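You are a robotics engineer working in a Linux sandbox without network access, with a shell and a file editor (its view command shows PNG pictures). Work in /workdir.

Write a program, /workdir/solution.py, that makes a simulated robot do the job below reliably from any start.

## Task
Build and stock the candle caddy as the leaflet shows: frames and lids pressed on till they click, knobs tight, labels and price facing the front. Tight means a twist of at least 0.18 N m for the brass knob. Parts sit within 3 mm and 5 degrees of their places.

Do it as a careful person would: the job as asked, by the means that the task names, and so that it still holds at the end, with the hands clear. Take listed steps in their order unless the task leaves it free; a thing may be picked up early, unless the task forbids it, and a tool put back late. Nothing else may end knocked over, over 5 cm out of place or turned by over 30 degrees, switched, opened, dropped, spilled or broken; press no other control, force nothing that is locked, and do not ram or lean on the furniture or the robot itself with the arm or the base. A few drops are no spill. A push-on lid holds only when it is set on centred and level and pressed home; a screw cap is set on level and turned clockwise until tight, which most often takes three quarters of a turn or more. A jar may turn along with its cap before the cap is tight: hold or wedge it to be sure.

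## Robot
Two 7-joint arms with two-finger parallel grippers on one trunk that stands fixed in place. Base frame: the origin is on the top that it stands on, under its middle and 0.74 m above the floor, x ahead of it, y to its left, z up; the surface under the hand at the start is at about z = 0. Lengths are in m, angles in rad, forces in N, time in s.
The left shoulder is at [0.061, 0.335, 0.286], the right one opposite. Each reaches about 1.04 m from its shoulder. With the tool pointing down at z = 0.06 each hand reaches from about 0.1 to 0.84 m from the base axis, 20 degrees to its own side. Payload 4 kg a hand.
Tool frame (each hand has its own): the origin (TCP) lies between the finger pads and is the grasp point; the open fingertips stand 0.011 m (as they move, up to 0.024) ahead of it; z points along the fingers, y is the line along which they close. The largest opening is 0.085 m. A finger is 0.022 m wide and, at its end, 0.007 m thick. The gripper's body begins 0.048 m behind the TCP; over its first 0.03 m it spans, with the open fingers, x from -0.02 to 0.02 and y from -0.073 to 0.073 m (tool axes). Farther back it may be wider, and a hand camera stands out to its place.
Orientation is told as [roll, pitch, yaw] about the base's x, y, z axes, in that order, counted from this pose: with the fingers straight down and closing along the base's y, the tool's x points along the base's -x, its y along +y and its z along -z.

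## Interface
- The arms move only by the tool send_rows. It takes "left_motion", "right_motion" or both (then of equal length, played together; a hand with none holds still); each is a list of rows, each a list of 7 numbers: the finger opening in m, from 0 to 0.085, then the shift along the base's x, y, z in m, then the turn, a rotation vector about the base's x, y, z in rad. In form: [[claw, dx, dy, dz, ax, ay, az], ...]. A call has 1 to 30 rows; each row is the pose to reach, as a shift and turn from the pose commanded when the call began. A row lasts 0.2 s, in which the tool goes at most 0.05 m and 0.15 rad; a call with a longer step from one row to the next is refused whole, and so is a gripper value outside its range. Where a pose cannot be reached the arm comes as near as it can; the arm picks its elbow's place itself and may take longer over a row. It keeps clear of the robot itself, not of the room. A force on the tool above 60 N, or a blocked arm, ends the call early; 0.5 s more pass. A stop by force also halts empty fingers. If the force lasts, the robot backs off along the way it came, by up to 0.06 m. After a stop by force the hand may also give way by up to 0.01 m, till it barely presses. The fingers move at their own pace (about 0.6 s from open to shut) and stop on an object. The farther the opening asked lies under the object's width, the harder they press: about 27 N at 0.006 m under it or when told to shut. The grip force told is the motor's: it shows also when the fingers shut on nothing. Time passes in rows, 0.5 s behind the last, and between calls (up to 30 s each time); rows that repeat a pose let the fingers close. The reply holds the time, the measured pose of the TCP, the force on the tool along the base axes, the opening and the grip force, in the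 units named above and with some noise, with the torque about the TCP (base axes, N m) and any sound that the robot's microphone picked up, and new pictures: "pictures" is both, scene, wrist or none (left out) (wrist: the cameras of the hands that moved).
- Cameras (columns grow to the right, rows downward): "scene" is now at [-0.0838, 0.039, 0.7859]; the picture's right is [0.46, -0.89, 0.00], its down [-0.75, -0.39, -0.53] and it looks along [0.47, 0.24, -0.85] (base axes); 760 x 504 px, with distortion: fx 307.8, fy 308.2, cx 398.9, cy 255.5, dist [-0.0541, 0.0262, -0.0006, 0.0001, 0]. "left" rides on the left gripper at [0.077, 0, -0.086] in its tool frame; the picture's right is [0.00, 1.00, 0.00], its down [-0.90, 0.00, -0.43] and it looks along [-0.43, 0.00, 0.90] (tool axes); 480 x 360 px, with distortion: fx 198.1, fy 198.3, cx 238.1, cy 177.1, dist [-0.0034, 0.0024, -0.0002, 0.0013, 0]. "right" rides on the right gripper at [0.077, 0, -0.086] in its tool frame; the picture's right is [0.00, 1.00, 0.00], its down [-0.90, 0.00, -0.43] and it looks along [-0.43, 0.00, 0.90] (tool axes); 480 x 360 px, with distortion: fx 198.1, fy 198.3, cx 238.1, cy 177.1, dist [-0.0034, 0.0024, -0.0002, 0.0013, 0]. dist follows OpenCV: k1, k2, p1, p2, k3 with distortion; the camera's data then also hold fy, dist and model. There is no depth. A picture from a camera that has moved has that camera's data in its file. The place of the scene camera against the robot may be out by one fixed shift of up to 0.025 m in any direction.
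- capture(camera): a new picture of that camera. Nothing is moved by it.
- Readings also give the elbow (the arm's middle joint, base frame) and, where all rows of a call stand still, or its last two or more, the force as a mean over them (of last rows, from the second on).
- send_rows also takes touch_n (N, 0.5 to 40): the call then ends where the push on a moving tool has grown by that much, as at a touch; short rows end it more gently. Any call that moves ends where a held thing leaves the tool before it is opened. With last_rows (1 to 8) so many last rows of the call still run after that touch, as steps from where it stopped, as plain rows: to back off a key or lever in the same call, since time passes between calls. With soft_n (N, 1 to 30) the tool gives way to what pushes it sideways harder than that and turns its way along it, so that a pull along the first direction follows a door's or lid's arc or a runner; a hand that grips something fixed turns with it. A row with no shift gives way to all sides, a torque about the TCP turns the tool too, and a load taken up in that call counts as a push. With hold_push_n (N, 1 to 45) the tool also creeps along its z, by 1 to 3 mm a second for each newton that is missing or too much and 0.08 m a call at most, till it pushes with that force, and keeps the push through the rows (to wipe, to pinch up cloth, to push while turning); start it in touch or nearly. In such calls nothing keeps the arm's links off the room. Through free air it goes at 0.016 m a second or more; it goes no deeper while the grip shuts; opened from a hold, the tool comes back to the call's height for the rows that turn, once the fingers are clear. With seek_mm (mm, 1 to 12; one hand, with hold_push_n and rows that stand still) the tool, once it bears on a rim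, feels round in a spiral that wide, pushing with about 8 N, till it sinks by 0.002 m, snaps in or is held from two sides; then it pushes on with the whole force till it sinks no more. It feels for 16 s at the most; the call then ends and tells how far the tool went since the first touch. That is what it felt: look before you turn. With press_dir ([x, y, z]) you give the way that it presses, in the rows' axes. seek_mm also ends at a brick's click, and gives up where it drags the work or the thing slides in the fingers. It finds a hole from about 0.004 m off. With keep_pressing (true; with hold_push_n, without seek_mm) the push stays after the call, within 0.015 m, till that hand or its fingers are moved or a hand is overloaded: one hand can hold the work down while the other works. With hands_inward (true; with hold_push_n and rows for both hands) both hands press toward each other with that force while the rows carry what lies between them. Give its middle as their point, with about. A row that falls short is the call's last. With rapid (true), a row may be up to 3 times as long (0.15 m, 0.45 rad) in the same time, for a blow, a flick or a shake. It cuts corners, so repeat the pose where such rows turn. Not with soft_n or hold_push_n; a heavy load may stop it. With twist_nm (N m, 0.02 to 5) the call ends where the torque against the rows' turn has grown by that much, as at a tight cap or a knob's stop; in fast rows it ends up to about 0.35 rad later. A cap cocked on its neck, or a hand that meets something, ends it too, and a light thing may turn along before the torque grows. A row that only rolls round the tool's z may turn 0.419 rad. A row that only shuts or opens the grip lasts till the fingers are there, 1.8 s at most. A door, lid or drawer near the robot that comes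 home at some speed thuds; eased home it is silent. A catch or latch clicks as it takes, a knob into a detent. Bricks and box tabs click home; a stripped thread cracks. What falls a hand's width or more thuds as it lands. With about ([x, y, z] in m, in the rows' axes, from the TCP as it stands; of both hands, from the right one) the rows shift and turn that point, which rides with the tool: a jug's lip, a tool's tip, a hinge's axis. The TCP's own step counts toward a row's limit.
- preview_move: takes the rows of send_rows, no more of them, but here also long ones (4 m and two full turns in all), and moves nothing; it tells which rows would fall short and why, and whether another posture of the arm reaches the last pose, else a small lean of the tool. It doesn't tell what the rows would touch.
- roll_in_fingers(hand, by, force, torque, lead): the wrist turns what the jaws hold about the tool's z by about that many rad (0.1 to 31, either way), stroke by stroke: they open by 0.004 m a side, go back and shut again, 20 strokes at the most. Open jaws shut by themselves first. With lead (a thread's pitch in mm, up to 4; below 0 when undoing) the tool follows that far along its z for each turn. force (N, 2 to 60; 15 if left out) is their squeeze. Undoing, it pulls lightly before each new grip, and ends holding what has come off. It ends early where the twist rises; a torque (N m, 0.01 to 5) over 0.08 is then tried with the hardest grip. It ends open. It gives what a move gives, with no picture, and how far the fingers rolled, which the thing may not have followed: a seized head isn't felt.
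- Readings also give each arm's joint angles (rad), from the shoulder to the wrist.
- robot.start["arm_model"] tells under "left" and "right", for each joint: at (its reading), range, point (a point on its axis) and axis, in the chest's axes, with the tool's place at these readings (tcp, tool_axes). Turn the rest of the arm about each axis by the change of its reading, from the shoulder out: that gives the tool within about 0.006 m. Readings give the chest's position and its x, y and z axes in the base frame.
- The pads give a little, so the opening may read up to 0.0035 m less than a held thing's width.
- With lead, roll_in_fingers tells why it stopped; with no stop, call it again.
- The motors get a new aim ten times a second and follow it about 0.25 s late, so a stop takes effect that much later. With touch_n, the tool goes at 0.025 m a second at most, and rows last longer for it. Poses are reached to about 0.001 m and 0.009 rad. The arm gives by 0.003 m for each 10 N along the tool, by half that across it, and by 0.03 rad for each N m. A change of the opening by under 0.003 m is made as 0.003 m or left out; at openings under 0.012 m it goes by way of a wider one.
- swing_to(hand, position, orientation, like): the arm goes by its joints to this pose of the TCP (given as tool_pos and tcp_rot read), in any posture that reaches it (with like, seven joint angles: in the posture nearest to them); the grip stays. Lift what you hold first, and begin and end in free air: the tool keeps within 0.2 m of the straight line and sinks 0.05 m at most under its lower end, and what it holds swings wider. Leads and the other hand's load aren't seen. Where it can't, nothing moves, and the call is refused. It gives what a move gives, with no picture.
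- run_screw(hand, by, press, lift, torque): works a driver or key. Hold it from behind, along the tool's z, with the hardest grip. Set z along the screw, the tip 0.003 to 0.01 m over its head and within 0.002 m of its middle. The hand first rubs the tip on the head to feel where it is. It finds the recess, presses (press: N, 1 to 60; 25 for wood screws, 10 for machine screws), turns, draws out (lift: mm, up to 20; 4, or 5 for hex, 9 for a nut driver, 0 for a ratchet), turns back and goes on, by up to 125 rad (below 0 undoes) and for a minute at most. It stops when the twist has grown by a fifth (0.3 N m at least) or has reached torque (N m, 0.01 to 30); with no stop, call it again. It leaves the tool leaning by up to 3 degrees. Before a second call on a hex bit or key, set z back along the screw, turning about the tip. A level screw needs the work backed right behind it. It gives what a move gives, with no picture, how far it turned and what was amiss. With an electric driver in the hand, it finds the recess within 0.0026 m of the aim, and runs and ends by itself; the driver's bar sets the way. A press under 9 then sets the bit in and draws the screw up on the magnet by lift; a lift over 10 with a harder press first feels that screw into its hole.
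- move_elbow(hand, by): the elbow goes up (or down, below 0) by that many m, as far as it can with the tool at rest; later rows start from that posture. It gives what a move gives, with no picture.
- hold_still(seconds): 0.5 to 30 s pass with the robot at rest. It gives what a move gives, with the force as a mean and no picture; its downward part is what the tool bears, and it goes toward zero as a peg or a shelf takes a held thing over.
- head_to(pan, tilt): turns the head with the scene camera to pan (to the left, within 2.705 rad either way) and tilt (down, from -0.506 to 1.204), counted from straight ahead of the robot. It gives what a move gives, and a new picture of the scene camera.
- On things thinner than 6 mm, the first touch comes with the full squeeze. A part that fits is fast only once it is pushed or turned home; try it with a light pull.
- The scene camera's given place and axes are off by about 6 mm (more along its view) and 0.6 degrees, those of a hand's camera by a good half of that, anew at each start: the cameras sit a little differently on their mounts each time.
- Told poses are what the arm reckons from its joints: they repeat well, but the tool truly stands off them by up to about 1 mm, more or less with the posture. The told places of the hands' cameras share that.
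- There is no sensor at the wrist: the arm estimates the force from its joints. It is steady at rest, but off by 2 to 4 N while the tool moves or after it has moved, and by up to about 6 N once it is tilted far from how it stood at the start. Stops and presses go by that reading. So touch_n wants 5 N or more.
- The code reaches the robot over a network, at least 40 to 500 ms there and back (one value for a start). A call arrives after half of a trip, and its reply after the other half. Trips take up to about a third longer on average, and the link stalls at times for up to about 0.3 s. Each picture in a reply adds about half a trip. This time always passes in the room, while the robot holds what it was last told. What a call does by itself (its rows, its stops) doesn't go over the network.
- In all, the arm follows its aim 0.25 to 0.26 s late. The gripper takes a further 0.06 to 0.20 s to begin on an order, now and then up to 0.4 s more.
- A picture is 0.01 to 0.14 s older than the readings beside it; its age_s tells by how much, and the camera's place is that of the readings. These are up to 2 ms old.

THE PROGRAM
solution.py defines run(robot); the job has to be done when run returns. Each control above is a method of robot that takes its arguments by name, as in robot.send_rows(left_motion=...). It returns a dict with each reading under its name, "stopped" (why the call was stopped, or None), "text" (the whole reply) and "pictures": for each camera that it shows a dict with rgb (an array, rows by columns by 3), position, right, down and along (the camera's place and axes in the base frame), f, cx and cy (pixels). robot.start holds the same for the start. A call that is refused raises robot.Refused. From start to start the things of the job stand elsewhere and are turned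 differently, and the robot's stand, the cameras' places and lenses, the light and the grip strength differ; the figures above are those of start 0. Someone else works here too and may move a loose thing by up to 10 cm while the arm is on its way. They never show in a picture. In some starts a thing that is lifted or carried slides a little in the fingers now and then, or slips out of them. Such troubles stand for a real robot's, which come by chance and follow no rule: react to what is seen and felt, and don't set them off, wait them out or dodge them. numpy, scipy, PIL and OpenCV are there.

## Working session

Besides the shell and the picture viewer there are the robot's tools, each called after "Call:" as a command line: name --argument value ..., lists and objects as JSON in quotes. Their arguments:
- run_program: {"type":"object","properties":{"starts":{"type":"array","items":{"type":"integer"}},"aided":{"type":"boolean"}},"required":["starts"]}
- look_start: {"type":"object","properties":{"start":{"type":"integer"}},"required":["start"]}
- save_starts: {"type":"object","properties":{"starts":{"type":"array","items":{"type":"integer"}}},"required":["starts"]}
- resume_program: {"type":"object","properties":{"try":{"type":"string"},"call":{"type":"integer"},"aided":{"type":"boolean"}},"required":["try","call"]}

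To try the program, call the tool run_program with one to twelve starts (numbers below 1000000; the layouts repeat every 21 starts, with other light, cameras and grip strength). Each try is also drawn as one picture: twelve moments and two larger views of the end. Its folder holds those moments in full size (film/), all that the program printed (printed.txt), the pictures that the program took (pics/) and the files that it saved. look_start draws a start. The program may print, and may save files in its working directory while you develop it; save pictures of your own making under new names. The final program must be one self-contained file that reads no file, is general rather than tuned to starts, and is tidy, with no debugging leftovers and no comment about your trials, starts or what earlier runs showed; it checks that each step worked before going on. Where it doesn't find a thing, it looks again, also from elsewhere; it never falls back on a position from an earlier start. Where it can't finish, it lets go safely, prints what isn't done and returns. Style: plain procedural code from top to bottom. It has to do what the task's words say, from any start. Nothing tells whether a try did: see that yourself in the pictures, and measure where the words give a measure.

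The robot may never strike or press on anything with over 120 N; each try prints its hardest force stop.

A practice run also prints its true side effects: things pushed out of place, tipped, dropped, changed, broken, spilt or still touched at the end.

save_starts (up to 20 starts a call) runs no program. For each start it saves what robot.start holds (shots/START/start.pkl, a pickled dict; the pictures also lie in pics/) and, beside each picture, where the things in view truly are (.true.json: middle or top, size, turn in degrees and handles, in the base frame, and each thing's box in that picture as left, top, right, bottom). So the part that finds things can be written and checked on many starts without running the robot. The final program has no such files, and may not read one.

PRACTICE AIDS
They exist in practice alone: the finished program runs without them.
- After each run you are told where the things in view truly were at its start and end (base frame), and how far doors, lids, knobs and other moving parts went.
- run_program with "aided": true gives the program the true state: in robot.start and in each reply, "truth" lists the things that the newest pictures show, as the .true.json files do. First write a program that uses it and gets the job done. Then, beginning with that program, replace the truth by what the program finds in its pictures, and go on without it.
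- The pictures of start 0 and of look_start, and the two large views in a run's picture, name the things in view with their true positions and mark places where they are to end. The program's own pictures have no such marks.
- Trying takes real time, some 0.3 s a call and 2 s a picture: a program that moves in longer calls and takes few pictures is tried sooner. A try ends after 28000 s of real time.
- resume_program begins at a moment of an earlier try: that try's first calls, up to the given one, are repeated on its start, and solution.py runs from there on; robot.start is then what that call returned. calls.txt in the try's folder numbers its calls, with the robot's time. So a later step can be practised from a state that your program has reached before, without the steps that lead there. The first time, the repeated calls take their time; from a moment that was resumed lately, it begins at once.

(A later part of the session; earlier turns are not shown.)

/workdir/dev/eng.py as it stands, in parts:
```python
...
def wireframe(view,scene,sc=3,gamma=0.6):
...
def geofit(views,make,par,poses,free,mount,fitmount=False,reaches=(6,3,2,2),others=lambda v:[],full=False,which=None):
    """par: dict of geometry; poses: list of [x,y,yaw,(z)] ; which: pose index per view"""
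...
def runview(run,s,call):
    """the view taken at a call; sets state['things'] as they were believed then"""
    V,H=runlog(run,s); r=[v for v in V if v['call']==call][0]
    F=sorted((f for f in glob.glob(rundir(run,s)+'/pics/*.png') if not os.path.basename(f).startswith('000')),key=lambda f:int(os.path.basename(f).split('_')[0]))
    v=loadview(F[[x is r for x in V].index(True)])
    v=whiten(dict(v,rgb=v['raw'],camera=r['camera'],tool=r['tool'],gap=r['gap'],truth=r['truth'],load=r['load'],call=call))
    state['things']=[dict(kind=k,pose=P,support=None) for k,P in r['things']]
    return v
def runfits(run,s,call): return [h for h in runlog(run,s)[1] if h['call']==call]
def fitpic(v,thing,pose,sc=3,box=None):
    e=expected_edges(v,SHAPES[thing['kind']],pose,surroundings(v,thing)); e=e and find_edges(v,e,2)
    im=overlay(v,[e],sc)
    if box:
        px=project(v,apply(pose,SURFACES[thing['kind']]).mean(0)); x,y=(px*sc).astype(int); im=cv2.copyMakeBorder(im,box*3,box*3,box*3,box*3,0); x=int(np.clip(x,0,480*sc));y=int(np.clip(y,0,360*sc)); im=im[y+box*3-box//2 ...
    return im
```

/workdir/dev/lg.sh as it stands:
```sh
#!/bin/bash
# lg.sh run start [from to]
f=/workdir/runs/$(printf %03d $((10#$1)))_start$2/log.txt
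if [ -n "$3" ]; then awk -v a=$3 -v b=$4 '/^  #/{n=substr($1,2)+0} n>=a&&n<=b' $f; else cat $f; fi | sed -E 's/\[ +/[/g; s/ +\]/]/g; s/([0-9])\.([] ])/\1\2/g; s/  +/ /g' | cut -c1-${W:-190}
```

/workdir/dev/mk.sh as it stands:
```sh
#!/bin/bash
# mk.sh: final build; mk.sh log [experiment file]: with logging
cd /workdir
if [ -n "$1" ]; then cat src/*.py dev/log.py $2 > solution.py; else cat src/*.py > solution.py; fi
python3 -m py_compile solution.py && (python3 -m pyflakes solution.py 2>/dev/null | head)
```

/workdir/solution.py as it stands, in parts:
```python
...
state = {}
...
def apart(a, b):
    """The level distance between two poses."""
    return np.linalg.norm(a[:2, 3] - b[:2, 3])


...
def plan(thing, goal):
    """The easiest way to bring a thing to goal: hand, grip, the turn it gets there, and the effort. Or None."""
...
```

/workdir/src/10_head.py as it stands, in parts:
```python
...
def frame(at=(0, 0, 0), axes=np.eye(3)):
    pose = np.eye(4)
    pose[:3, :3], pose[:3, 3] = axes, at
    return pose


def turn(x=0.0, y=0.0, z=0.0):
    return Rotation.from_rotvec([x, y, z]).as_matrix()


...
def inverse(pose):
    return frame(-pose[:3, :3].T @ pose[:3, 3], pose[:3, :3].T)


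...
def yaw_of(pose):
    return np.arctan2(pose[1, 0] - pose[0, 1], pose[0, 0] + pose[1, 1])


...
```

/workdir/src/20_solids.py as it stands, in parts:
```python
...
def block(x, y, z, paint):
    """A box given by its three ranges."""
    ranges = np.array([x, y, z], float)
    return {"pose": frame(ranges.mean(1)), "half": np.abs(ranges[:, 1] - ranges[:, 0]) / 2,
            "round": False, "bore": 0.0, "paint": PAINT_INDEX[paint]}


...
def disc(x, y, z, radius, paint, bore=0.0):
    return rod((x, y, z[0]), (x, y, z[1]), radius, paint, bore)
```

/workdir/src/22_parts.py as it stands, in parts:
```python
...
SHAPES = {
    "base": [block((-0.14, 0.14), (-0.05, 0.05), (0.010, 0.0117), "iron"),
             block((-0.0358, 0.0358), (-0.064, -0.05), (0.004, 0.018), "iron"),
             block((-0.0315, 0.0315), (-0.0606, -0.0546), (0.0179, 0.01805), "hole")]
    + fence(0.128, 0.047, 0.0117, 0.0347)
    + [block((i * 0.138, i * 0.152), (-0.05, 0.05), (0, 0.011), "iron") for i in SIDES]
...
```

Call:
run_program --starts '[0]' --aided true

```text
start 0: the program crashed; ended at 0 s after 0 calls; force stops 0; side effects: none; picture: runs/022_start0/film.png
truly, at the start (base frame, m): caddy base middle [0.374, 0.226, 0.018], turned 86.0 degrees; upper tier middle [0.513, 0.259, 0.014], turned 91.0 degrees; wooden handle bar middle [0.18, 0.222, 0.008], turned -94.0 degrees; small brown candle middle [0.438, 0.478, 0.031], turned 98.0 degrees; small green candle middle [0.421, 0.565, 0.031], turned 43.0 degrees; small brown candle middle [0.344, 0.687, 0.031], turned 103.0 degrees; small green candle middle [0.281, 0.519, 0.031], turned 104.0 degrees; small brown candle middle [0.243, 0.618, 0.031], turned 174.0 degrees; chalk price sign middle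 [0.553, 0.686, 0.023], turned 111.0 degrees; end frame middle [0.278, -0.141, 0.131], turned 82.0 degrees; brass knob middle [0.571, 0.471, 0.012], turned 115.0 degrees; end frame middle [0.29, -0.052, 0.131], turned 82.0 degrees; brass knob middle [0.544, 0.552, 0.012], turned 101.0 degrees; small candle lid middle [0.564, 0.027, 0.009], turned 107.0 degrees; small candle lid middle [0.528, -0.05, 0.009], turned 111.0 degrees; small candle lid middle [0.563, -0.187, 0.009], turned 86.0 degrees
truly, at the end (base frame, m): caddy base middle [0.374, 0.226, 0.018], turned 86.0 degrees; upper tier middle [0.513, 0.259, 0.014], turned 91.0 degrees; wooden handle bar middle [0.18, 0.222, 0.008], turned -94.0 degrees; small brown candle middle [0.438, 0.478, 0.031], turned 98.0 degrees; small green candle middle [0.421, 0.565, 0.031], turned 43.0 degrees; small brown candle middle [0.344, 0.687, 0.031], turned 103.0 degrees; small green candle middle [0.281, 0.519, 0.031], turned 104.0 degrees; small brown candle middle [0.243, 0.618, 0.031], turned 174.0 degrees; chalk price sign middle [0.553, 0.686, 0.023], turned 111.0 degrees; end frame middle [0.278, -0.141, 0.131], turned 82.0 degrees; brass knob middle [0.571, 0.471, 0.012], turned 115.0 degrees; end frame middle [0.29, -0.052, 0.131], turned 82.0 degrees; brass knob middle [0.544, 0.552, 0.012], turned 101.0 degrees; small candle lid middle [0.564, 0.027, 0.009], turned 107.0 degrees; small candle lid middle [0.528, -0.05, 0.009], turned 111.0 degrees; small candle lid middle [0.563, -0.187, 0.009], turned 86.0 degrees
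Traceback (most recent call last):
  File "solution.py", line 1542, in <module>
    @_wrapf('easiest')
     ~~~~~~^^^^^^^^^^^
  File "solution.py", line 1474, in deco
    inner=_G[name]; _G[name]=lambda *a,**k: f(inner,*a,**k)
          ~~^^^^^^
KeyError: 'easiest'
```

```bash
cd /workdir && cat >> src/80_steps.py <<'E'


def easiest(kind, goal, used):
    """The unused part of a kind that is easiest to bring to goal."""
    spare = [thing for thing in state["things"] if thing["kind"] == kind and not any(thing is part for part in used)]
    return spare[0] if len(spare) == 1 else min(
        spare, key=lambda thing: (plan(thing, goal) or {"effort": np.inf})["effort"] + 3 * apart(thing["pose"], goal))
E
grep -n "^def " src/80_steps.py src/90_run.py; dev/mk.sh log; cd tmp && python3 -c "
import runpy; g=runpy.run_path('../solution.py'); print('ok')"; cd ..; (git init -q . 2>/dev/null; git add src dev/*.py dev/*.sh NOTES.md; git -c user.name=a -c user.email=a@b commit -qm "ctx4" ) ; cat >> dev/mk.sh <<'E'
(cd tmp && python3 -c "import runpy; runpy.run_path('../solution.py')")
E
```

```text
src/80_steps.py:25:def press_home(hand, forces):
src/80_steps.py:33:def press_lid(hand, lid):
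src/80_steps.py:46:def roll(hand, by, torque):
src/80_steps.py:53:def screw_on(hand, knob):
src/80_steps.py:71:def carry(thing, place):
src/80_steps.py:78:def take_up(thing, goal):
src/80_steps.py:91:def bring(thing, support, seat):
src/80_steps.py:108:def inspect(thing):
src/80_steps.py:128:def install(thing, support, seat):
src/80_steps.py:141:def easiest(kind, goal, used):
src/90_run.py:3:def begin(robot):
src/90_run.py:15:def withdraw():
src/90_run.py:36:def run(robot):
okbash: git: command not found
bash: git: command not found
```

```bash
cd /workdir && mkdir -p bak && cp -r src bak/src_1900 && dev/mk.sh log
```

```text
(no output)
```

Call:
run_program --starts '[0]' --aided true

```text
start 0: the program ran to its end; ended at 776 s after 506 calls; force stops 0; side effects: none; picture: runs/023_start0/film.png
truly, at the start (base frame, m): caddy base middle [0.374, 0.226, 0.018], turned 86.0 degrees; upper tier middle [0.513, 0.259, 0.014], turned 91.0 degrees; wooden handle bar middle [0.18, 0.222, 0.008], turned -94.0 degrees; small brown candle middle [0.438, 0.478, 0.031], turned 98.0 degrees; small green candle middle [0.421, 0.565, 0.031], turned 43.0 degrees; small brown candle middle [0.344, 0.687, 0.031], turned 103.0 degrees; small green candle middle [0.281, 0.519, 0.031], turned 104.0 degrees; small brown candle middle [0.243, 0.618, 0.031], turned 174.0 degrees; chalk price sign middle [0.553, 0.686, 0.023], turned 111.0 degrees; end frame middle [0.278, -0.141, 0.131], turned 82.0 degrees; brass knob middle [0.571, 0.471, 0.012], turned 115.0 degrees; end frame middle [0.29, -0.052, 0.131], turned 82.0 degrees; brass knob middle [0.544, 0.552, 0.012], turned 101.0 degrees; small candle lid middle [0.564, 0.027, 0.009], turned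 107.0 degrees; small candle lid middle [0.528, -0.05, 0.009], turned 111.0 degrees; small candle lid middle [0.563, -0.187, 0.009], turned 86.0 degrees
truly, at the end (base frame, m): caddy base middle [0.374, 0.225, 0.018], turned 86.0 degrees; upper tier middle [0.516, 0.266, 0.014], turned 91.0 degrees; wooden handle bar middle [0.18, 0.222, 0.008], turned -94.0 degrees; small brown candle middle [0.362, 0.142, 0.043], turned 86.0 degrees; small green candle middle [0.368, 0.225, 0.043], turned 86.0 degrees; small brown candle middle [0.374, 0.31, 0.043], turned 86.0 degrees; small green candle middle [0.281, 0.519, 0.031], turned 104.0 degrees; small brown candle middle [0.243, 0.618, 0.031], turned 174.0 degrees; chalk price sign middle [0.553, 0.686, 0.023], turned 111.0 degrees; end frame middle [0.378, 0.371, 0.137], turned 86.0 degrees; brass knob middle [0.571, 0.471, 0.012], turned 115.0 degrees; end frame middle [0.356, 0.081, 0.137], turned 86.0 degrees; brass knob middle [0.544, 0.552, 0.012], turned 101.0 degrees; small candle lid middle [0.368, 0.225, 0.077], turned 103.0 degrees; small candle lid middle [0.374, 0.31, 0.077], turned 131.0 degrees; small candle lid middle [0.563, -0.187, 0.009], turned 86.0 degrees
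Trying again: the brown candle is not where it was
Trying again: the brown candle does not sit right
Trying again: the fingers have missed the brown candle
Trying again: the base is not where it was
Trying again: the base is nowhere to be seen
Trying again: the left hand fell short
Trying again: the left hand fell short
Trying again: the left hand fell short
Trying again: the left hand fell short
Trying again: the left hand fell short
Trying again: the left hand fell short
Stopped: the left hand fell short. Not done: upper tier, left upper candle, right upper candle, left upper lid, right upper lid, handle bar, left knob, right knob, price sign.
While letting go: the tier has shifted in the fingers
```

```bash
cd /workdir && grep -n "== install\|MISHAP\|mount\|END" runs/023_start0/log.txt | cut -c1-170; dev/lg.sh 23 0 | awk '/== install tier/{c++} c==1' | head -40
```

```text
49:  mount right [ 0.1  5.6 -1.4] [ 0.2 -0.2  0.4] base [367.2 225.   -0. ] [-0.   0.  85.7] ERR 0.2 -1.5 -0.0 yaw -0.3 tilt 0
69:  mount left [ 0.3 -3.6  0. ] [ 0.2  0.  -0.4] base [366.5 226.   -0. ] [-0.  0. 86.] ERR -0.5 -0.5 -0.0 yaw 0.0 tilt 0
73:== install brown candle call 71 t147 real 90 cpu 11
87:!!! MISHAP ('the brown candle is not where it was',) call 80 sight < fetch < take_up < bring < install < persist < run
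117:!!! MISHAP ('the brown candle does not sit right',) call 103 inspect < install < persist < run
144:== install green candle call 120 t216 real 144 cpu 16
174:== install brown candle call 140 t245 real 165 cpu 19
193:!!! MISHAP ('the fingers have missed the brown candle',) call 155 fetch < take_up < bring < install < persist < run
222:== install lid call 172 t286 real 195 cpu 21
256:== install lid call 195 t318 real 216 cpu 23
289:== install lid call 218 t350 real 239 cpu 24
319:== install frame call 239 t381 real 260 cpu 26
343:== install frame call 257 t410 real 280 cpu 26
368:== install tier call 276 t439 real 301 cpu 27
383:!!! MISHAP ('the base is not where it was',) call 287 sight < set_down < bring < install < persist < run
402:!!! MISHAP ('the base is nowhere to be seen',) call 336 search < recover < persist < run
422:!!! MISHAP ('the left hand fell short',) call 383 follow < travel < overviews < closer_views < search < recover < persist < run
434:!!! MISHAP ('the left hand fell short',) call 406 follow < travel < overviews < closer_views < search < recover < persist < run
446:!!! MISHAP ('the left hand fell short',) call 429 follow < travel < overviews < closer_views < search < recover < persist < run
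458:!!! MISHAP ('the left hand fell short',) call 452 follow < travel < overviews < closer_views < search < recover < persist < run
470:!!! MISHAP ('the left hand fell short',) call 475 follow < travel < overviews < closer_views < search < recover < persist < run
482:!!! MISHAP ('the left hand fell short',) call 498 follow < travel < overviews < closer_views < search < recover < persist < run
488:!!! MISHAP ('the tier has shifted in the fingers',) call 501 check_load < set_down < put_back < withdraw < run
495:END calls 506 t776 real 573 cpu 40
== install tier call 276 t439 real 301 cpu 27
 plan tier [0.508 0.256] left e0.07 head 180 lean 0.0 0.1s
 - fetch
 plan tier [0.508 0.256] left e0.07 head 180 lean 0.0 0.1s
 #277 t442 l 12 p[508.3 255.9 104.6] F[-0 0 -0] gap76.4 q3 0.07 q7 1.45
 fit@279 tier q0.86 n210 x2 moved [-0.7 -4.9 -0] [0 0 9] at [512.9 255.4 -0] ERR -0.1 -3.6 -0.0 yaw 0.6 tilt 0
 plan tier [0.513 0.255] left e0.02 head 180 lean 0.0 0.1s
 #280 t447 l 6 {'touch_n': 6} p[513.2 255.3 23.9] F[0 1 0] gap76.0 q3 0.04 q7 1.44
 #281 t448 l 1 p[513.2 255.2 24] F[-0 0 0] gap59.2 q3 0.04 q7 1.44
 fit@283 tier q0.87 n466 x5 moved [4.1 0.2 -0] [-0 0 -2] at [512.6 259.4 -0] ERR -1.4 0.4 -0.0 yaw 0.5 tilt 0
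 #284 t452 l 5 p[512.9 255.5 104.1] F[-0 0 -3] gap59.2 q3 0.04 q7 1.42
 - set_down
 #285 t454 l 11 p[366.9 221 311.2] F[0 -1 -3] gap59.2 q3 -0.04 q7 1.31
 fit@287 tier HELD q0.98 n523 x1 moved [0.1 -0 5.1] [-0 6 -1] at [366.8 225 282.3] ERR -0.2 0.0 1.3 yaw -0.1 tilt 0
 fit@287 base NONE q0.00 n0 x5 moved [-0 -0 0] [0 -0 0] at [366.8 224.8 -0] ERR -0.3 -0.6 -0.0 yaw 0.1 tilt 0
!!! MISHAP ('the base is not where it was',) call 287 sight < set_down < bring < install < persist < run
 - search
 #288 t458 l 6 p[393.1 162.4 308.3] F[0 0 -3] gap59.2 q3 -0.07 q7 0.70
 #291 t463 l 17 p[414.4 272.5 308.1] F[-0 -2 -2] gap59.2 q3 0.22 q7 -0.90
 #294 t468 l 17 p[392.4 163 308.7] F[-1 -0 -3] gap59.2 q3 -0.02 q7 0.71
 #297 t475 l 21 p[303.3 665.3 399.9] F[-0 0 -2] gap59.2 q3 0.67 q7 0.21
 #298 t476 l 2 p[250 704.5 400] F[-0 -0 -3] gap59.2 q3 0.75 q7 0.15
 #301 t479 l 7 p[429.4 530.6 399.7] F[0 1 -2] gap59.2 q3 0.52 q7 0.10
 #304 t482 l 7 p[477.5 287.3 399.5] F[-1 -1 -2] gap59.2 q3 0.22 q7 0.05
 #307 t486 l 7 p[381.8 59.9 400.2] F[-3 -1 -3] gap59.2 q3 -0.08 q7 -0.01
 #310 t490 l 6 p[192.2 -69 400.3] F[-0 -1 -3] gap59.2 q3 -0.35 q7 -0.06
 #313 t493 l 5 p[205.5 103.3 400.6] F[-0 -1 -3] gap59.2 q3 -0.12 q7 0.06
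 #316 t496 l 6 p[318.3 250.5 399.9] F[-1 0 -1] gap59.2 q3 0.17 q7 -0.05
 #319 t499 l 6 p[308.9 435 399.8] F[-0 -1 -3] gap59.2 q3 0.48 q7 -0.19
 #322 t502 l 6 p[181.5 570.2 400.2] F[0 0 -3] gap59.2 q3 0.72 q7 -0.38
 #325 t506 l 8 p[436.6 717.5 399.7] F[-2 -0 -3] gap59.2 q3 0.94 q7 0.31
 #328 t510 l 9 p[589.2 437.1 399.4] F[-1 1 -2] gap59.2 q3 0.82 q7 0.26
 #331 t514 l 9 p[557.6 119.6 399.3] F[-2 -1 -3] gap59.2 q3 0.67 q7 0.21
 #334 t517 l 9 p[351.9 -124.2 399.3] F[0 -1 -2] gap59.2 q3 0.51 q7 0.17
!!! MISHAP ('the base is nowhere to be seen',) call 336 search < recover < persist < run
 - search
 #337 t523 l 12 p[392.8 162.8 308.4] F[-0 -0 -2] gap59.6 q3 0.53 q7 0.82
 #340 t528 l 17 p[414.4 271.7 308.7] F[-1 -0 -2] gap59.6 q3 0.93 q7 -0.77
 #343 t534 l 17 p[392.3 162.7 308.5] F[0 0 -3] gap59.6 q3 0.54 q7 0.82
 #346 t540 l 21 p[303.7 665.1 400.6] F[1 -1 -2] gap59.6 q3 1.26 q7 0.38
```

```bash
cd /workdir && dev/lg.sh 23 0 72 170 | grep -v "^ #.* l 1 p\|plan " | head -90 | cut -c1-150
```

```text
 #72 t153 l 13 p[432.2 458.8 145.5] F[-1 0 -1] gap85.2 q3 -0.06 q7 1.51
 fit@74 brown candle q1.00 n66 x1 moved [4.7 2.2 -0] [-0 0 0] at [436.7 478.2 -0] ERR -1.3 0.2 -0.0 yaw -98.0 tilt 0
 front@74 False turned 74.0 off camera -74 ERR -1.3 0.2 -0.0 yaw -24.0 tilt 0
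 #75 t157 l 10 p[447.9 469.7 145.7] F[0 -0 -1] gap85.2 q3 0.21 q7 0.68
 fit@77 brown candle q0.97 n75 x1 moved [0 0.1 -0] [-0 0 0] at [436.7 478.2 -0] ERR -1.3 0.2 -0.0 yaw -24.0 tilt 0
 front@77 True turned 24.9 off camera -31 ERR -1.3 0.2 -0.0 yaw 0.9 tilt 0
 - fetch
 #78 t160 l 6 p[436.6 478.4 111.8] F[-2 0 -0] gap63.2 q3 0.28 q7 0.41
 fit@80 green candle q0.90 n61 x5 moved [3.1 5 -0] [-0 -0 0] at [419.1 565 -0] ERR -1.9 0.0 -0.0 yaw -43.0 tilt 0
 fit@80 brown candle NONE q0.10 n8 x17 moved [-16.1 7.5 -0] [-0 -0 0] at [431.7 461.1 -0] ERR 69.7 34.1 -0.0 yaw 6.9 tilt 0
!!! MISHAP ('the brown candle is not where it was',) call 80 sight < fetch < take_up < bring < install < persist < run
 - search
 #81 t164 l 7 p[503.5 478.5 309.1] F[-1 1 -0] gap63.2 q3 0.28 q7 0.42
 - fetch
 #84 t170 l 19 p[351.5 423.4 112.4] F[-2 -1 -0] gap63.2 q3 0.08 q7 1.92
 fit@86 brown candle q0.97 n78 x5 moved [8.8 2.9 -0] [-0 -0 -0] at [360.8 426.9 -0] ERR -1.2 -0.1 -0.0 yaw -92.0 tilt 0
 #87 t174 l 5 {'touch_n': 6} p[361 427 51.5] F[-0 -0 -0] gap63.2 q3 0.05 q7 1.94
 fit@90 brown candle q1.00 n63 x1 moved [-0.3 0.8 0] [0 -0 -0] at [360.5 427.7 -0] ERR -0.5 0.7 -0.0 yaw -92.0 tilt 0
 #91 t178 l 4 p[360.5 427.2 112.3] F[-0 1 -2] gap46.8 q3 0.06 q7 1.91
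 - set_down
 #92 t182 l 15 p[361.2 142.2 104.2] F[-1 1 -2] gap46.8 q3 0.25 q7 -0.29
 fit@94 brown candle HELD q0.78 n28 x1 moved [0.2 -0.4 -0.7] [0 -2 0] at [360.3 141.9 52.6] ERR -0.7 0.9 0.6 yaw -92.2 tilt 0
 front@94 False turned 94.0 off camera -94 ERR -0.7 0.9 0.6 yaw 1.8 tilt 0
 fit@94 base q0.97 n502 x1 moved [0.8 0.2 -0] [-0 0 -0] at [366.4 226.8 -0] ERR -0.6 0.3 -0.0 yaw 0.0 tilt 0
 #95 t185 l 3 {'touch_n': 6} p[360.9 142.5 74.9] F[-0 -1 -2] gap46.8 q3 0.25 q7 -0.25
 #96 t186 l 1 {'touch_n': 6} p[361 141.6 63.6] F[-0 -0 0] gap46.8 q3 0.23 q7 -0.24 STOP stopped in row 1 (left hand): the force on the tool changed by
 - let_go
 #98 t189 l 4 p[360.8 142 124.3] F[-0 -0 0] gap63.2 q3 0.29 q7 -0.31
 - inspect
 fit@100 brown candle q0.87 n45 x1 moved [-0.3 0.2 0] [-0 -0 -0] at [360.3 141.6 11.7] ERR -0.7 0.6 -0.3 yaw -92.0 tilt 0
 front@100 False turned 98.0 off camera -98 ERR -0.7 0.6 -0.3 yaw 6.0 tilt 0
 - find_front
 #101 t194 l 15 p[359.9 159.4 156.5] F[-1 1 -0] gap63.2 q3 0.59 q7 -1.45
 fit@103 brown candle q0.97 n58 x1 moved [-0.3 1 -0] [-0 0 -0] at [360.6 140.7 11.7] ERR -0.4 -0.3 -0.3 yaw 6.0 tilt 0
 front@103 True turned -6.1 off camera 2 ERR -0.4 -0.3 -0.3 yaw -0.1 tilt 0
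!!! MISHAP ('the brown candle does not sit right',) call 103 inspect < install < persist < run
 - fetch
 #104 t197 l 3 p[360.3 141.7 123.2] F[-0 -1 -2] gap63.2 q3 0.64 q7 -1.71
 fit@106 base q0.99 n305 x1 moved [0.1 0.4 0] [-0 0 0] at [366 226.9 -0] ERR -1.0 0.4 -0.0 yaw 0.0 tilt 0
 fit@106 brown candle q0.98 n47 x1 moved [0.1 -0 0] [-0 -0 0] at [360.6 140.7 11.7] ERR -0.4 -0.3 -0.3 yaw -0.1 tilt 0
 #107 t201 l 4 {'touch_n': 6} p[360.5 141.4 63.9] F[0 -0 -0] gap63.2 q3 0.52 q7 -1.59
 fit@110 brown candle q0.60 n37 x5 moved [0.1 1.2 -0] [0 -0 0] at [360.4 139.5 11.7] ERR -0.6 -1.5 -0.3 yaw 0.9 tilt 0
 #111 t205 l 4 p[360.5 141 123.5] F[-1 -0 -2] gap46.8 q3 0.63 q7 -1.71
 - set_down
 #112 t209 l 15 p[362 142.8 103.5] F[-1 -0 -2] gap46.8 q3 0.17 q7 -0.35
 fit@114 brown candle HELD q0.78 n31 x1 moved [0.1 -0 -0.9] [5 -12 -0] at [359.9 142.6 52.6] ERR -2.1 0.6 0.6 yaw 0.4 tilt 0
 front@114 True turned -0.1 off camera 0 ERR -2.1 0.6 0.6 yaw 0.2 tilt 0
 fit@114 base q0.97 n497 x1 moved [-0.3 -0 -0] [-0 0 0] at [366 226.6 -0] ERR -1.0 0.1 -0.0 yaw 0.1 tilt 0
 #115 t212 l 3 {'touch_n': 6} p[361.7 142.5 74.9] F[-0 -0 -1] gap46.8 q3 0.15 q7 -0.34
 #116 t213 l 1 {'touch_n': 6} p[361.1 142.9 64] F[-1 -0 0] gap46.8 q3 0.14 q7 -0.33 STOP stopped in row 1 (left hand): the force on the tool changed b
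 - let_go
 #118 t215 l 4 p[361.2 142.5 123.7] F[0 -0 -1] gap63.2 q3 0.18 q7 -0.38
 - inspect
 fit@120 brown candle q0.86 n44 x1 moved [1 -0.3 0] [-0 -0 -0] at [360.5 142.8 11.7] ERR -1.5 0.8 -0.3 yaw 0.1 tilt 0
 front@120 True turned -0.2 off camera 1 ERR -1.5 0.8 -0.3 yaw -0.1 tilt 0
== install green candle call 120 t216 real 144 cpu 16
 - find_front
 #121 t221 l 14 p[419.5 547.7 144.6] F[-0 -1 -2] gap63.2 q3 -0.09 q7 1.74
 fit@123 green candle q0.99 n76 x1 moved [0.6 -0.5 -0] [-0 0 -0] at [419.7 564.6 -0] ERR -1.3 -0.4 -0.0 yaw -43.0 tilt 0
 front@123 True turned 43.8 off camera -44 ERR -1.3 -0.4 -0.0 yaw 0.8 tilt 0
 - fetch
 #124 t225 l 8 p[420.2 564.2 111] F[-1 0 -1] gap63.2 q3 -0.01 q7 1.39
 fit@126 green candle q0.69 n54 x17 moved [0.3 0.3 -0] [-0 0 0] at [419.7 565 -0] ERR -1.3 -0.0 -0.0 yaw 0.8 tilt 0
 #127 t230 l 5 {'touch_n': 6} p[420.2 564.3 51.5] F[0 -1 -0] gap63.2 q3 -0.01 q7 1.39
 fit@130 green candle q0.92 n57 x1 moved [-0.4 0.4 0] [0 -0 -0] at [419.1 565.1 -0] ERR -1.9 0.1 -0.0 yaw 0.8 tilt 0
 #131 t233 l 3 p[420 564.7 111.7] F[-1 1 -2] gap46.8 q3 0.01 q7 1.40
 - set_down
 #132 t236 l 13 p[367.6 225.8 103.4] F[-0 -1 -2] gap46.8 q3 0.07 q7 -0.20
 fit@134 green candle HELD q0.86 n38 x1 moved [0.3 0.1 -0.7] [-3 -4 0] at [366.7 226.1 52.3] ERR -0.3 0.1 1.3 yaw 0.2 tilt 0
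 front@134 True turned -0.6 off camera 0 ERR -0.3 0.1 1.3 yaw -0.4 tilt 0
 fit@134 base q0.89 n494 x1 moved [-0.3 -0.6 -0] [0 0 -1] at [366.6 226.3 -0] ERR -0.5 -0.2 -0.0 yaw 0.0 tilt 0
 #135 t240 l 3 {'touch_n': 6} p[367.6 226.9 74.5] F[-1 -0 -2] gap46.8 q3 0.07 q7 -0.20
 #136 t241 l 1 {'touch_n': 6} p[367.8 226.4 63.8] F[-1 -0 0] gap46.8 q3 0.06 q7 -0.19 STOP stopped in row 1 (left hand): the force on the tool changed
 - let_go
 #138 t244 l 4 p[367.9 226.1 123.8] F[-1 -0 -1] gap63.2 q3 0.08 q7 -0.22
 - inspect
 fit@140 green candle q0.90 n45 x1 moved [-0 -0.2 0] [-0 -0 0] at [366.8 226.2 11.7] ERR -1.2 0.2 -0.3 yaw 0.0 tilt 0
 front@140 True turned 0.4 off camera 0 ERR -1.2 0.2 -0.3 yaw 0.4 tilt 0
== install brown candle call 140 t245 real 165 cpu 19
 - find_front
 #141 t250 l 15 p[339.6 662.4 145.1] F[-0 -1 -1] gap63.2 q3 -0.09 q7 2.12
 fit@143 brown candle q1.00 n75 x1 moved [2.4 6.6 -0] [-0 0 -0] at [342.4 686.6 -0] ERR -1.6 -0.4 -0.0 yaw -103.0 tilt 0
 front@143 False turned 78.0 off camera -78 ERR -1.6 -0.4 -0.0 yaw -25.0 tilt 0
 #144 t253 l 10 p[356.1 672.8 144.4] F[0 -1 -1] gap63.2 q3 0.21 q7 1.13
 fit@146 brown candle q0.85 n64 x1 moved [-0 0.1 -0] [-0 0 0] at [342.3 686.6 -0] ERR -1.7 -0.4 -0.0 yaw -25.0 tilt 0
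 front@146 True turned 25.6 off camera -36 ERR -1.7 -0.4 -0.0 yaw 0.6 tilt 0
 - fetch
 #147 t257 l 7 p[342 685.9 111.5] F[-0 -0 -1] gap63.2 q3 0.26 q7 0.85
 fit@149 brown candle q0.87 n68 x1 moved [0 0.1 0] [-0 0 -0] at [342.2 686.6 -0] ERR -1.8 -0.4 -0.0 yaw 0.6 tilt 0
 #150 t261 l 4 {'touch_n': 6} p[342.1 686.4 51.9] F[-1 0 0] gap63.2 q3 0.22 q7 0.89
```

```bash
cd /workdir && cat > tmp/a.py <<'E'
exec(open('dev/eng.py').read())
v=runview(23,0,287)
im=wireframe(v,[(SHAPES[t['kind']],t['pose']) for t in state['things'] if t['kind'] in('base','frame')],2)
cv2.imwrite('tmp/a.png',im)
E
python3 tmp/a.py
```

```text
(no output)
```

View /workdir/tmp/a.png

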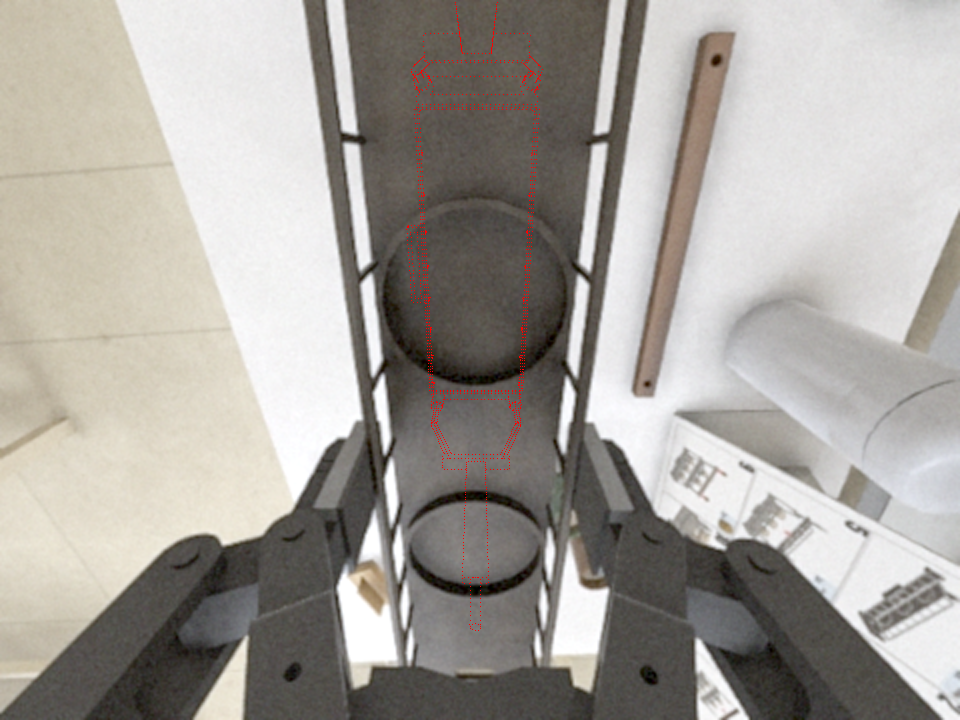

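```bash
cd /workdir && dev/lg.sh 23 0 150 172 | grep  "fit\|MISH\|gap4" | cut -c1-150;  dev/lg.sh 23 0 172 276 | grep  "fit\|MISH\|snap" | cut -c1-150
```

```text
 #151 t262 l 1 p[342.3 686.3 51.9] F[-1 -0 0] gap46.8 q3 0.23 q7 0.88
 fit@153 brown candle NONE q0.52 n32 x5 moved [-0.7 1.2 0] [0 -0 -0] at [341.2 685.6 0] ERR -2.8 -1.4 0.0 yaw 0.6 tilt 0
!!! MISHAP ('the fingers have missed the brown candle',) call 155 fetch < take_up < bring < install < persist < run
 fit@158 brown candle q0.90 n70 x1 moved [-0.3 -0.2 0] [-0 0 -0] at [342.4 686.3 -0] ERR -1.6 -0.7 -0.0 yaw 0.6 tilt 0
 #160 t273 l 1 p[342 685.9 51.6] F[-1 -0 1] gap46.8 q3 0.22 q7 0.87
 fit@162 brown candle q0.61 n38 x5 moved [-0.6 0.5 -0] [0 -0 0] at [342.1 685.6 -0] ERR -1.9 -0.4 -0.0 yaw 0.6 tilt 0
 #163 t275 l 3 p[342.3 686.2 111.6] F[-0 0 -1] gap46.8 q3 0.25 q7 0.84
 #164 t278 l 14 p[372.3 310.3 103.3] F[-1 0 -2] gap46.8 q3 0.10 q7 0.09
 fit@166 brown candle HELD q0.73 n35 x5 moved [0.1 -0.2 -1.1] [3 -3 -0] at [372.7 310.9 52.5] ERR -1.3 0.9 1.5 yaw 0.9 tilt 0
 fit@166 base q0.93 n359 x1 moved [-0.2 0 0] [0 0 -2] at [366.5 226.1 -0] ERR -0.5 -0.4 -0.0 yaw -0.1 tilt 0
 #167 t282 l 3 {'touch_n': 6} p[371.9 310.6 74.4] F[-0 -0 -2] gap46.8 q3 0.09 q7 0.09
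 #168 t283 l 1 {'touch_n': 6} p[371.2 310.6 63.7] F[-0 -0 -0] gap46.8 q3 0.08 q7 0.10 STOP stopped in row 1 (left hand): the force on the tool changed
 fit@172 brown candle q0.86 n42 x1 moved [-0.1 -0.4 0] [0 -0 -0] at [372.9 310.7 11.7] ERR -1.1 0.7 -0.3 yaw -0.1 tilt 0
 fit@175 lid q1.00 n75 x1 moved [3.3 -3.9 -0] [0 -0 0] at [439.3 -111.9 -0] ERR -88.7 -61.9 -0.0 yaw 0.0 tilt 0
 fit@175 lid q1.00 n74 x1 moved [6.2 -0.8 -0] [-0 -0 -0] at [402.2 -20.8 -0] ERR -125.8 29.2 -0.0 yaw 0.0 tilt 0
 fit@180 lid q0.84 n62 x1 moved [-0.3 -0.5 0] [0 0 -0] at [402 -21.4 0] ERR -126.0 28.6 0.0 yaw 0.0 tilt 0
 fit@184 lid HELD q1.00 n72 x1 moved [0.1 0 -0.3] [-6 -30 -0] at [361.4 142.7 103.5] ERR -202.6 115.7 103.5 yaw 0.0 tilt 0
 fit@184 brown candle q0.86 n19 x1 moved [0.1 0.3 -0] [-0 0 0] at [360.8 142.5 11.7] ERR -1.2 0.5 -0.3 yaw -0.3 tilt 0
 fit@191 lid q1.00 n43 x1 moved [-0.5 0.9 0] [-0 0 -0] at [360.1 143.2 68.2] ERR -203.9 116.2 68.2 yaw 0.0 tilt 0
 #194 t317 l 10 {'hold_push_n': 24} p[359.6 143.3 108.7] F[-4 1 23] gap0.0 q3 0.06 q7 -0.47 HEARD snap
 fit@198 lid q1.00 n46 x1 moved [4 -1.9 0] [-0 0 -0] at [528 -49.9 0] ERR -0.0 0.1 0.0 yaw 0.0 tilt 0
 fit@198 lid q1.00 n73 x1 moved [3.7 0.2 -0] [0 -0 0] at [563.7 28.2 -0] ERR -0.3 1.2 -0.0 yaw 0.0 tilt 0
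 fit@202 lid q0.78 n57 x1 moved [0.2 -0.1 0] [-0 0 0] at [563.9 28.1 0] ERR -0.1 0.1 0.0 yaw 0.0 tilt 1
 fit@206 lid HELD q0.97 n66 x1 moved [0.1 -0.3 -0.4] [15 -21 -0] at [366.9 226.7 103] ERR -0.1 0.7 1.0 yaw 0.0 tilt 2
 fit@206 green candle q0.91 n20 x1 moved [0.3 -0 -0] [-0 0 0] at [367 226 11.7] ERR -1.0 -0.0 -0.3 yaw 0.3 tilt 0
 fit@214 lid q1.00 n44 x1 moved [-0.7 -0.1 0] [-0 0 0] at [366.3 225.9 68.2] ERR -1.7 0.9 -1.8 yaw 0.0 tilt 0
 #217 t349 l 10 {'hold_push_n': 24} p[366 225.3 108.8] F[-4 3 24] gap0.0 q3 0.04 q7 -0.23 HEARD snap
 fit@221 lid q1.00 n28 x1 moved [-0.5 -0.2 0] [-0 0 -0] at [438.8 -112 -0] ERR -89.2 -62.0 -0.0 yaw 0.0 tilt 0
 fit@221 lid q1.00 n73 x1 moved [-0 0.6 -0] [-0 -0 -0] at [527.9 -49.3 -0] ERR -0.1 0.7 -0.0 yaw 0.0 tilt 0
 fit@225 lid q0.99 n72 x1 moved [-0.3 -0.3 0] [0 0 -0] at [527.6 -49.6 0] ERR -0.4 0.4 0.0 yaw 0.0 tilt 1
 fit@229 lid HELD q0.99 n71 x1 moved [0.5 -0.4 0] [5 -18 -0] at [373.2 310.7 103] ERR -0.8 0.7 -0.0 yaw 0.0 tilt 0
 fit@229 brown candle q0.86 n19 x1 moved [0.2 -0.2 -0] [-0 0 0] at [373.1 310.6 11.7] ERR -0.9 0.6 -0.3 yaw -0.2 tilt 0
 fit@235 lid q1.00 n48 x1 moved [-0.5 0.5 0] [0 0 -0] at [372.5 310.9 68.2] ERR -1.5 -0.1 -1.8 yaw 0.0 tilt 0
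 #238 t380 l 10 {'hold_push_n': 24} p[373.3 310.6 108.8] F[-3 -0 24] gap0.0 q3 0.04 q7 0.05 HEARD snap
 fit@242 rack q0.89 n84 x2 moved [-6.5 -4.7 -0] [0 0 19] at [283.7 -99.2 -0] 
 fit@242 frame q0.97 n182 x1 moved [2.2 -0.1 -0] [-0 0 0] at [289.7 -52.3 6] ERR -0.3 -0.3 -0.0 yaw 0.7 tilt 0
 fit@246 frame q0.96 n175 x1 moved [0.1 0.1 -0] [-0 0 -0] at [289.6 -52.2 6] ERR -0.4 -0.2 -0.0 yaw 0.7 tilt 0
 fit@250 frame HELD q0.97 n100 x1 moved [0.1 -0.4 -0.2] [3 5 -2] at [355.5 80.9 62.2] ERR -0.5 -0.1 0.2 yaw 0.2 tilt 0
 fit@250 base q1.00 n57 x1 moved [-0.2 0.4 0] [-0 -0 2] at [366.1 225.9 -0] ERR -0.9 -0.6 -0.0 yaw 0.0 tilt 0
 #255 t406 l 10 {'hold_push_n': 24} p[356.9 79.7 216.9] F[-3 2 21] gap16.0 q3 -0.40 q7 0.78 HEARD snap
 fit@260 rack q0.93 n105 x1 moved [2.3 0.3 0] [-0 -0 1] at [283.6 -96.8 -0] 
 fit@260 frame q1.00 n184 x1 moved [0.1 0.1 -0] [0 0 -3] at [277.9 -141.4 6] ERR -0.1 -0.4 -0.0 yaw 0.6 tilt 0
 fit@264 frame q0.97 n213 x1 moved [0.3 -0.2 -0] [0 0 2] at [278.1 -141.1 6] ERR 0.1 0.9 -0.0 yaw 0.7 tilt 0
 fit@268 frame HELD q0.99 n222 x1 moved [-0.4 -0.3 -0.2] [1 3 -1] at [376.6 370.2 61.9] ERR -0.4 0.2 0.9 yaw 0.1 tilt 0
 fit@268 base q1.00 n117 x1 moved [-1 -0.7 -0] [0 -0 1] at [366.8 224.8 -0] ERR -0.3 -0.6 -0.0 yaw 0.1 tilt 0
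 #274 t436 l 10 {'hold_push_n': 24} p[377.4 369.8 220.9] F[-3 2 21] gap16.0 q3 0.16 q7 1.79 HEARD snap
```

```bash
cd /workdir && cat > tmp/a.py <<'E'
exec(open('dev/eng.py').read())
ims=[]
for c in (153,126,166,184):
    v=runview(23,0,c); h=[h for h in runfits(23,0,c) if 'candle' in h['things'][h['index']][0]][-1]
    state['things']=[dict(kind=k,pose=P,support=None) for k,P in h['things']]; t=state['things'][h['index']]
    ims.append(fitpic(v,t,h['result'] if h['result'] is not None else h['start'],4,440))
cv2.imwrite('tmp/a.png',np.vstack([np.hstack(ims[:2]),np.hstack(ims[2:])]))
E
python3 tmp/a.py
```

```text
(no output)
```

View /workdir/tmp/a.png

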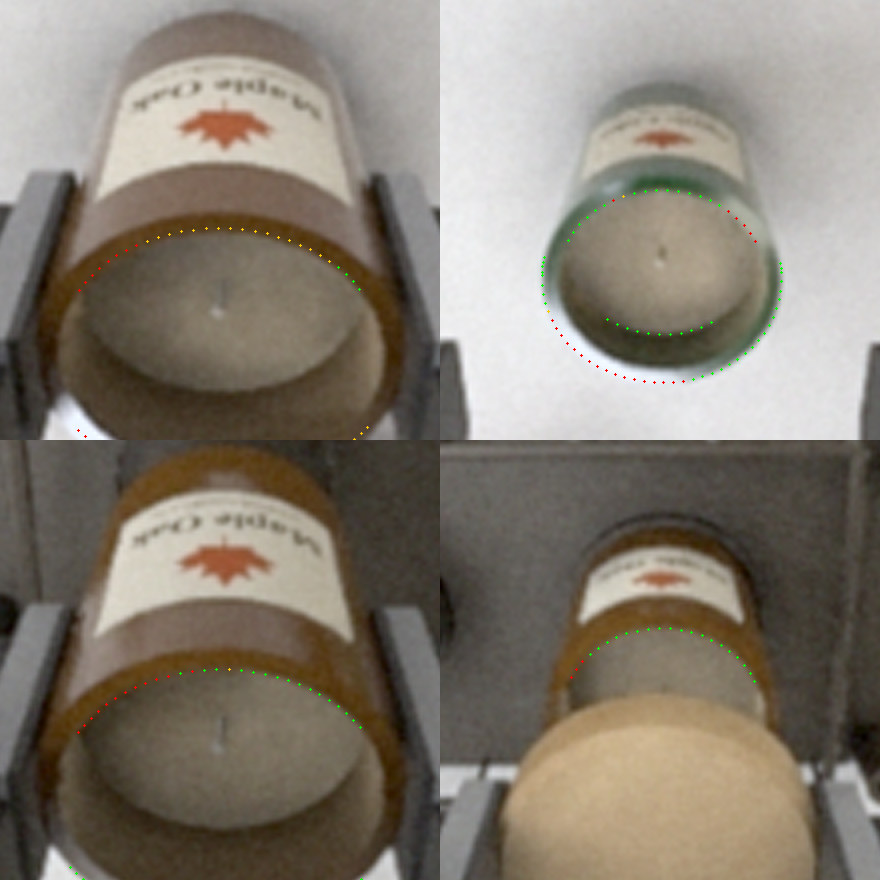

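```bash
cd /workdir && grep "front@" runs/021_start0/log.txt | cut -c1-110; cat > tmp/a.py <<'E'
exec(open('dev/eng.py').read())
def labelled(p,colour='brown',n=8):
    def patch(half,z,r,paint):
        w=r*np.tan(half/n)
        return [dict(s,pose=frame(axes=turn(z=a))@s['pose']) for a in (np.arange(n)*2+1-n)*half/n for s in [block((-w,w),(-r+0.001,-r),z,paint)]]
    return [disc(0, 0, (0.0476, p['top']), 0.0235, colour, bore=p['bore']), disc(0, 0, (0, p['wax']), 0.0206, "wax"),
            disc(0, 0, (0, 0.0612), 0.0236, "unknown", bore=0.0233)]+patch(p['half'],(p['z0'],p['z1']),p['r'],'label')+patch(1.05,(0.008,0.0605),0.02365,colour)
par=dict(top=0.062,bore=0.0205,wax=0.0486,half=0.82,z0=0.021,z1=0.052,r=0.0237)
M=None
for calls in ((143,146,149,153,158,162),(123,126,130),(74,77)):
    V=[runview(23,0,c) for c in calls]; h=[h for h in runfits(23,0,calls[-1])][-1]
    P=h['result']; col=h['things'][h['index']][0].split()[0]
    if calls[0]==74: P=P@frame(axes=turn(z=np.radians(24.9)))
    Mt=inverse(V[0]['told'])@V[0]['camera']; m=np.r_[Mt[:3,3],Rotation.from_matrix(Mt[:3,:3]).as_rotvec()]
    print(np.degrees(yaw_of(P)))
    r=geofit(V,lambda p:labelled(p,col),par,[[*P[:2,3],yaw_of(P)]],['half','z0','z1','top','wax'],m,reaches=(4,3,2,2))
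E
python3 tmp/a.py
```

```text
    front@74 False turned 70.0 off camera -73 ERR -1.2 0.1 0.0 yaw -25.2 tilt 0
    front@77 True turned 28.0 off camera -32 ERR -1.5 0.2 0.0 yaw 1.6 tilt 0
    front@90 True turned -3.4 off camera 4 ERR -1.7 0.3 0.3 yaw -0.1 tilt 0
    front@97 True turned -0.1 off camera 4 ERR -0.9 0.6 -0.3 yaw 0.2 tilt 0
    front@100 False turned 72.0 off camera -76 ERR -0.9 0.3 0.0 yaw -28.2 tilt 0
    front@103 True turned 33.3 off camera -38 ERR -1.2 0.4 0.0 yaw 1.4 tilt 0
    front@118 True turned -5.4 off camera 5 ERR -1.5 0.2 -0.0 yaw 0.1 tilt 0
    front@128 True turned -0.2 off camera 5 ERR -1.4 0.3 -0.3 yaw -0.0 tilt 0
    front@131 False turned 70.0 off camera -74 ERR -0.6 -0.0 -0.0 yaw -100.0 tilt 0
    front@134 False turned 66.0 off camera -70 ERR -1.0 0.1 -0.0 yaw -36.6 tilt 0
    front@137 False turned 4.0 off camera -4 ERR -1.2 -0.5 -0.0 yaw -34.3 tilt 0
    front@140 False turned 10.0 off camera 10 ERR -1.1 -0.6 -0.0 yaw -26.1 tilt 0
    front@143 True turned 30.1 off camera 5 ERR -0.6 -0.6 -0.0 yaw 0.9 tilt 0
    front@156 True turned -2.8 off camera 3 ERR -0.8 0.6 0.5 yaw 0.8 tilt 0
    front@166 True turned 0.0 off camera 3 ERR -1.6 0.5 -0.3 yaw 0.1 tilt 0
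103.6262057989548
mount [ 0.0003 -0.0036  0.      0.0041  0.0006 -0.0077] swell -0.1 poses [0.3424 0.6864 1.7909] mad 0.18111354853817485 448
{'half': 819.95, 'z0': 21.57, 'z1': 51.95, 'top': 62.61, 'wax': 48.4}
43.82184584611985
mount [ 0.0003 -0.0036  0.      0.0041  0.0006 -0.0077] swell -0.1 poses [0.4198 0.5644 0.8005] mad 0.1946413871517556 258
{'half': 819.98, 'z0': 22.04, 'z1': 52.61, 'top': 62.84, 'wax': 48.53}
98.90000000011719
mount [ 0.0003 -0.0036  0.      0.0041  0.0006 -0.0077] swell -0.1 poses [0.4366 0.4781 1.2202] mad 0.10888903521240563 184
{'half': 819.93, 'z0': 21.18, 'z1': 51.29, 'top': 62.19, 'wax': 48.02}
```

```bash
cd /workdir && python3 - <<'E'
s=open('tmp/a.py').read()
s=s[:s.index('M=None')]+'''
par.update(z0=0.0215,z1=0.052,top=0.0625,wax=0.0484)
ims=[]
for c,dy in ((153,0),(126,0),(77,24.9),(184,0)):
    v=runview(23,0,c); h=[h for h in runfits(23,0,c) if 'candle' in h['things'][h['index']][0]][-1]
    state['things']=[dict(kind=k,pose=P,support=None) for k,P in h['things']]; t=state['things'][h['index']]
    SHAPES[t['kind']]=labelled(par,t['kind'].split()[0])
    ims.append(fitpic(v,t,(h['result'] if h['result'] is not None else h['start'])@frame(axes=turn(z=np.radians(dy))),4,440))
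cv2.imwrite('tmp/a.png',np.vstack([np.hstack(ims[:2]),np.hstack(ims[2:])]))
'''
exec(s)
E
```

```text
(no output)
```

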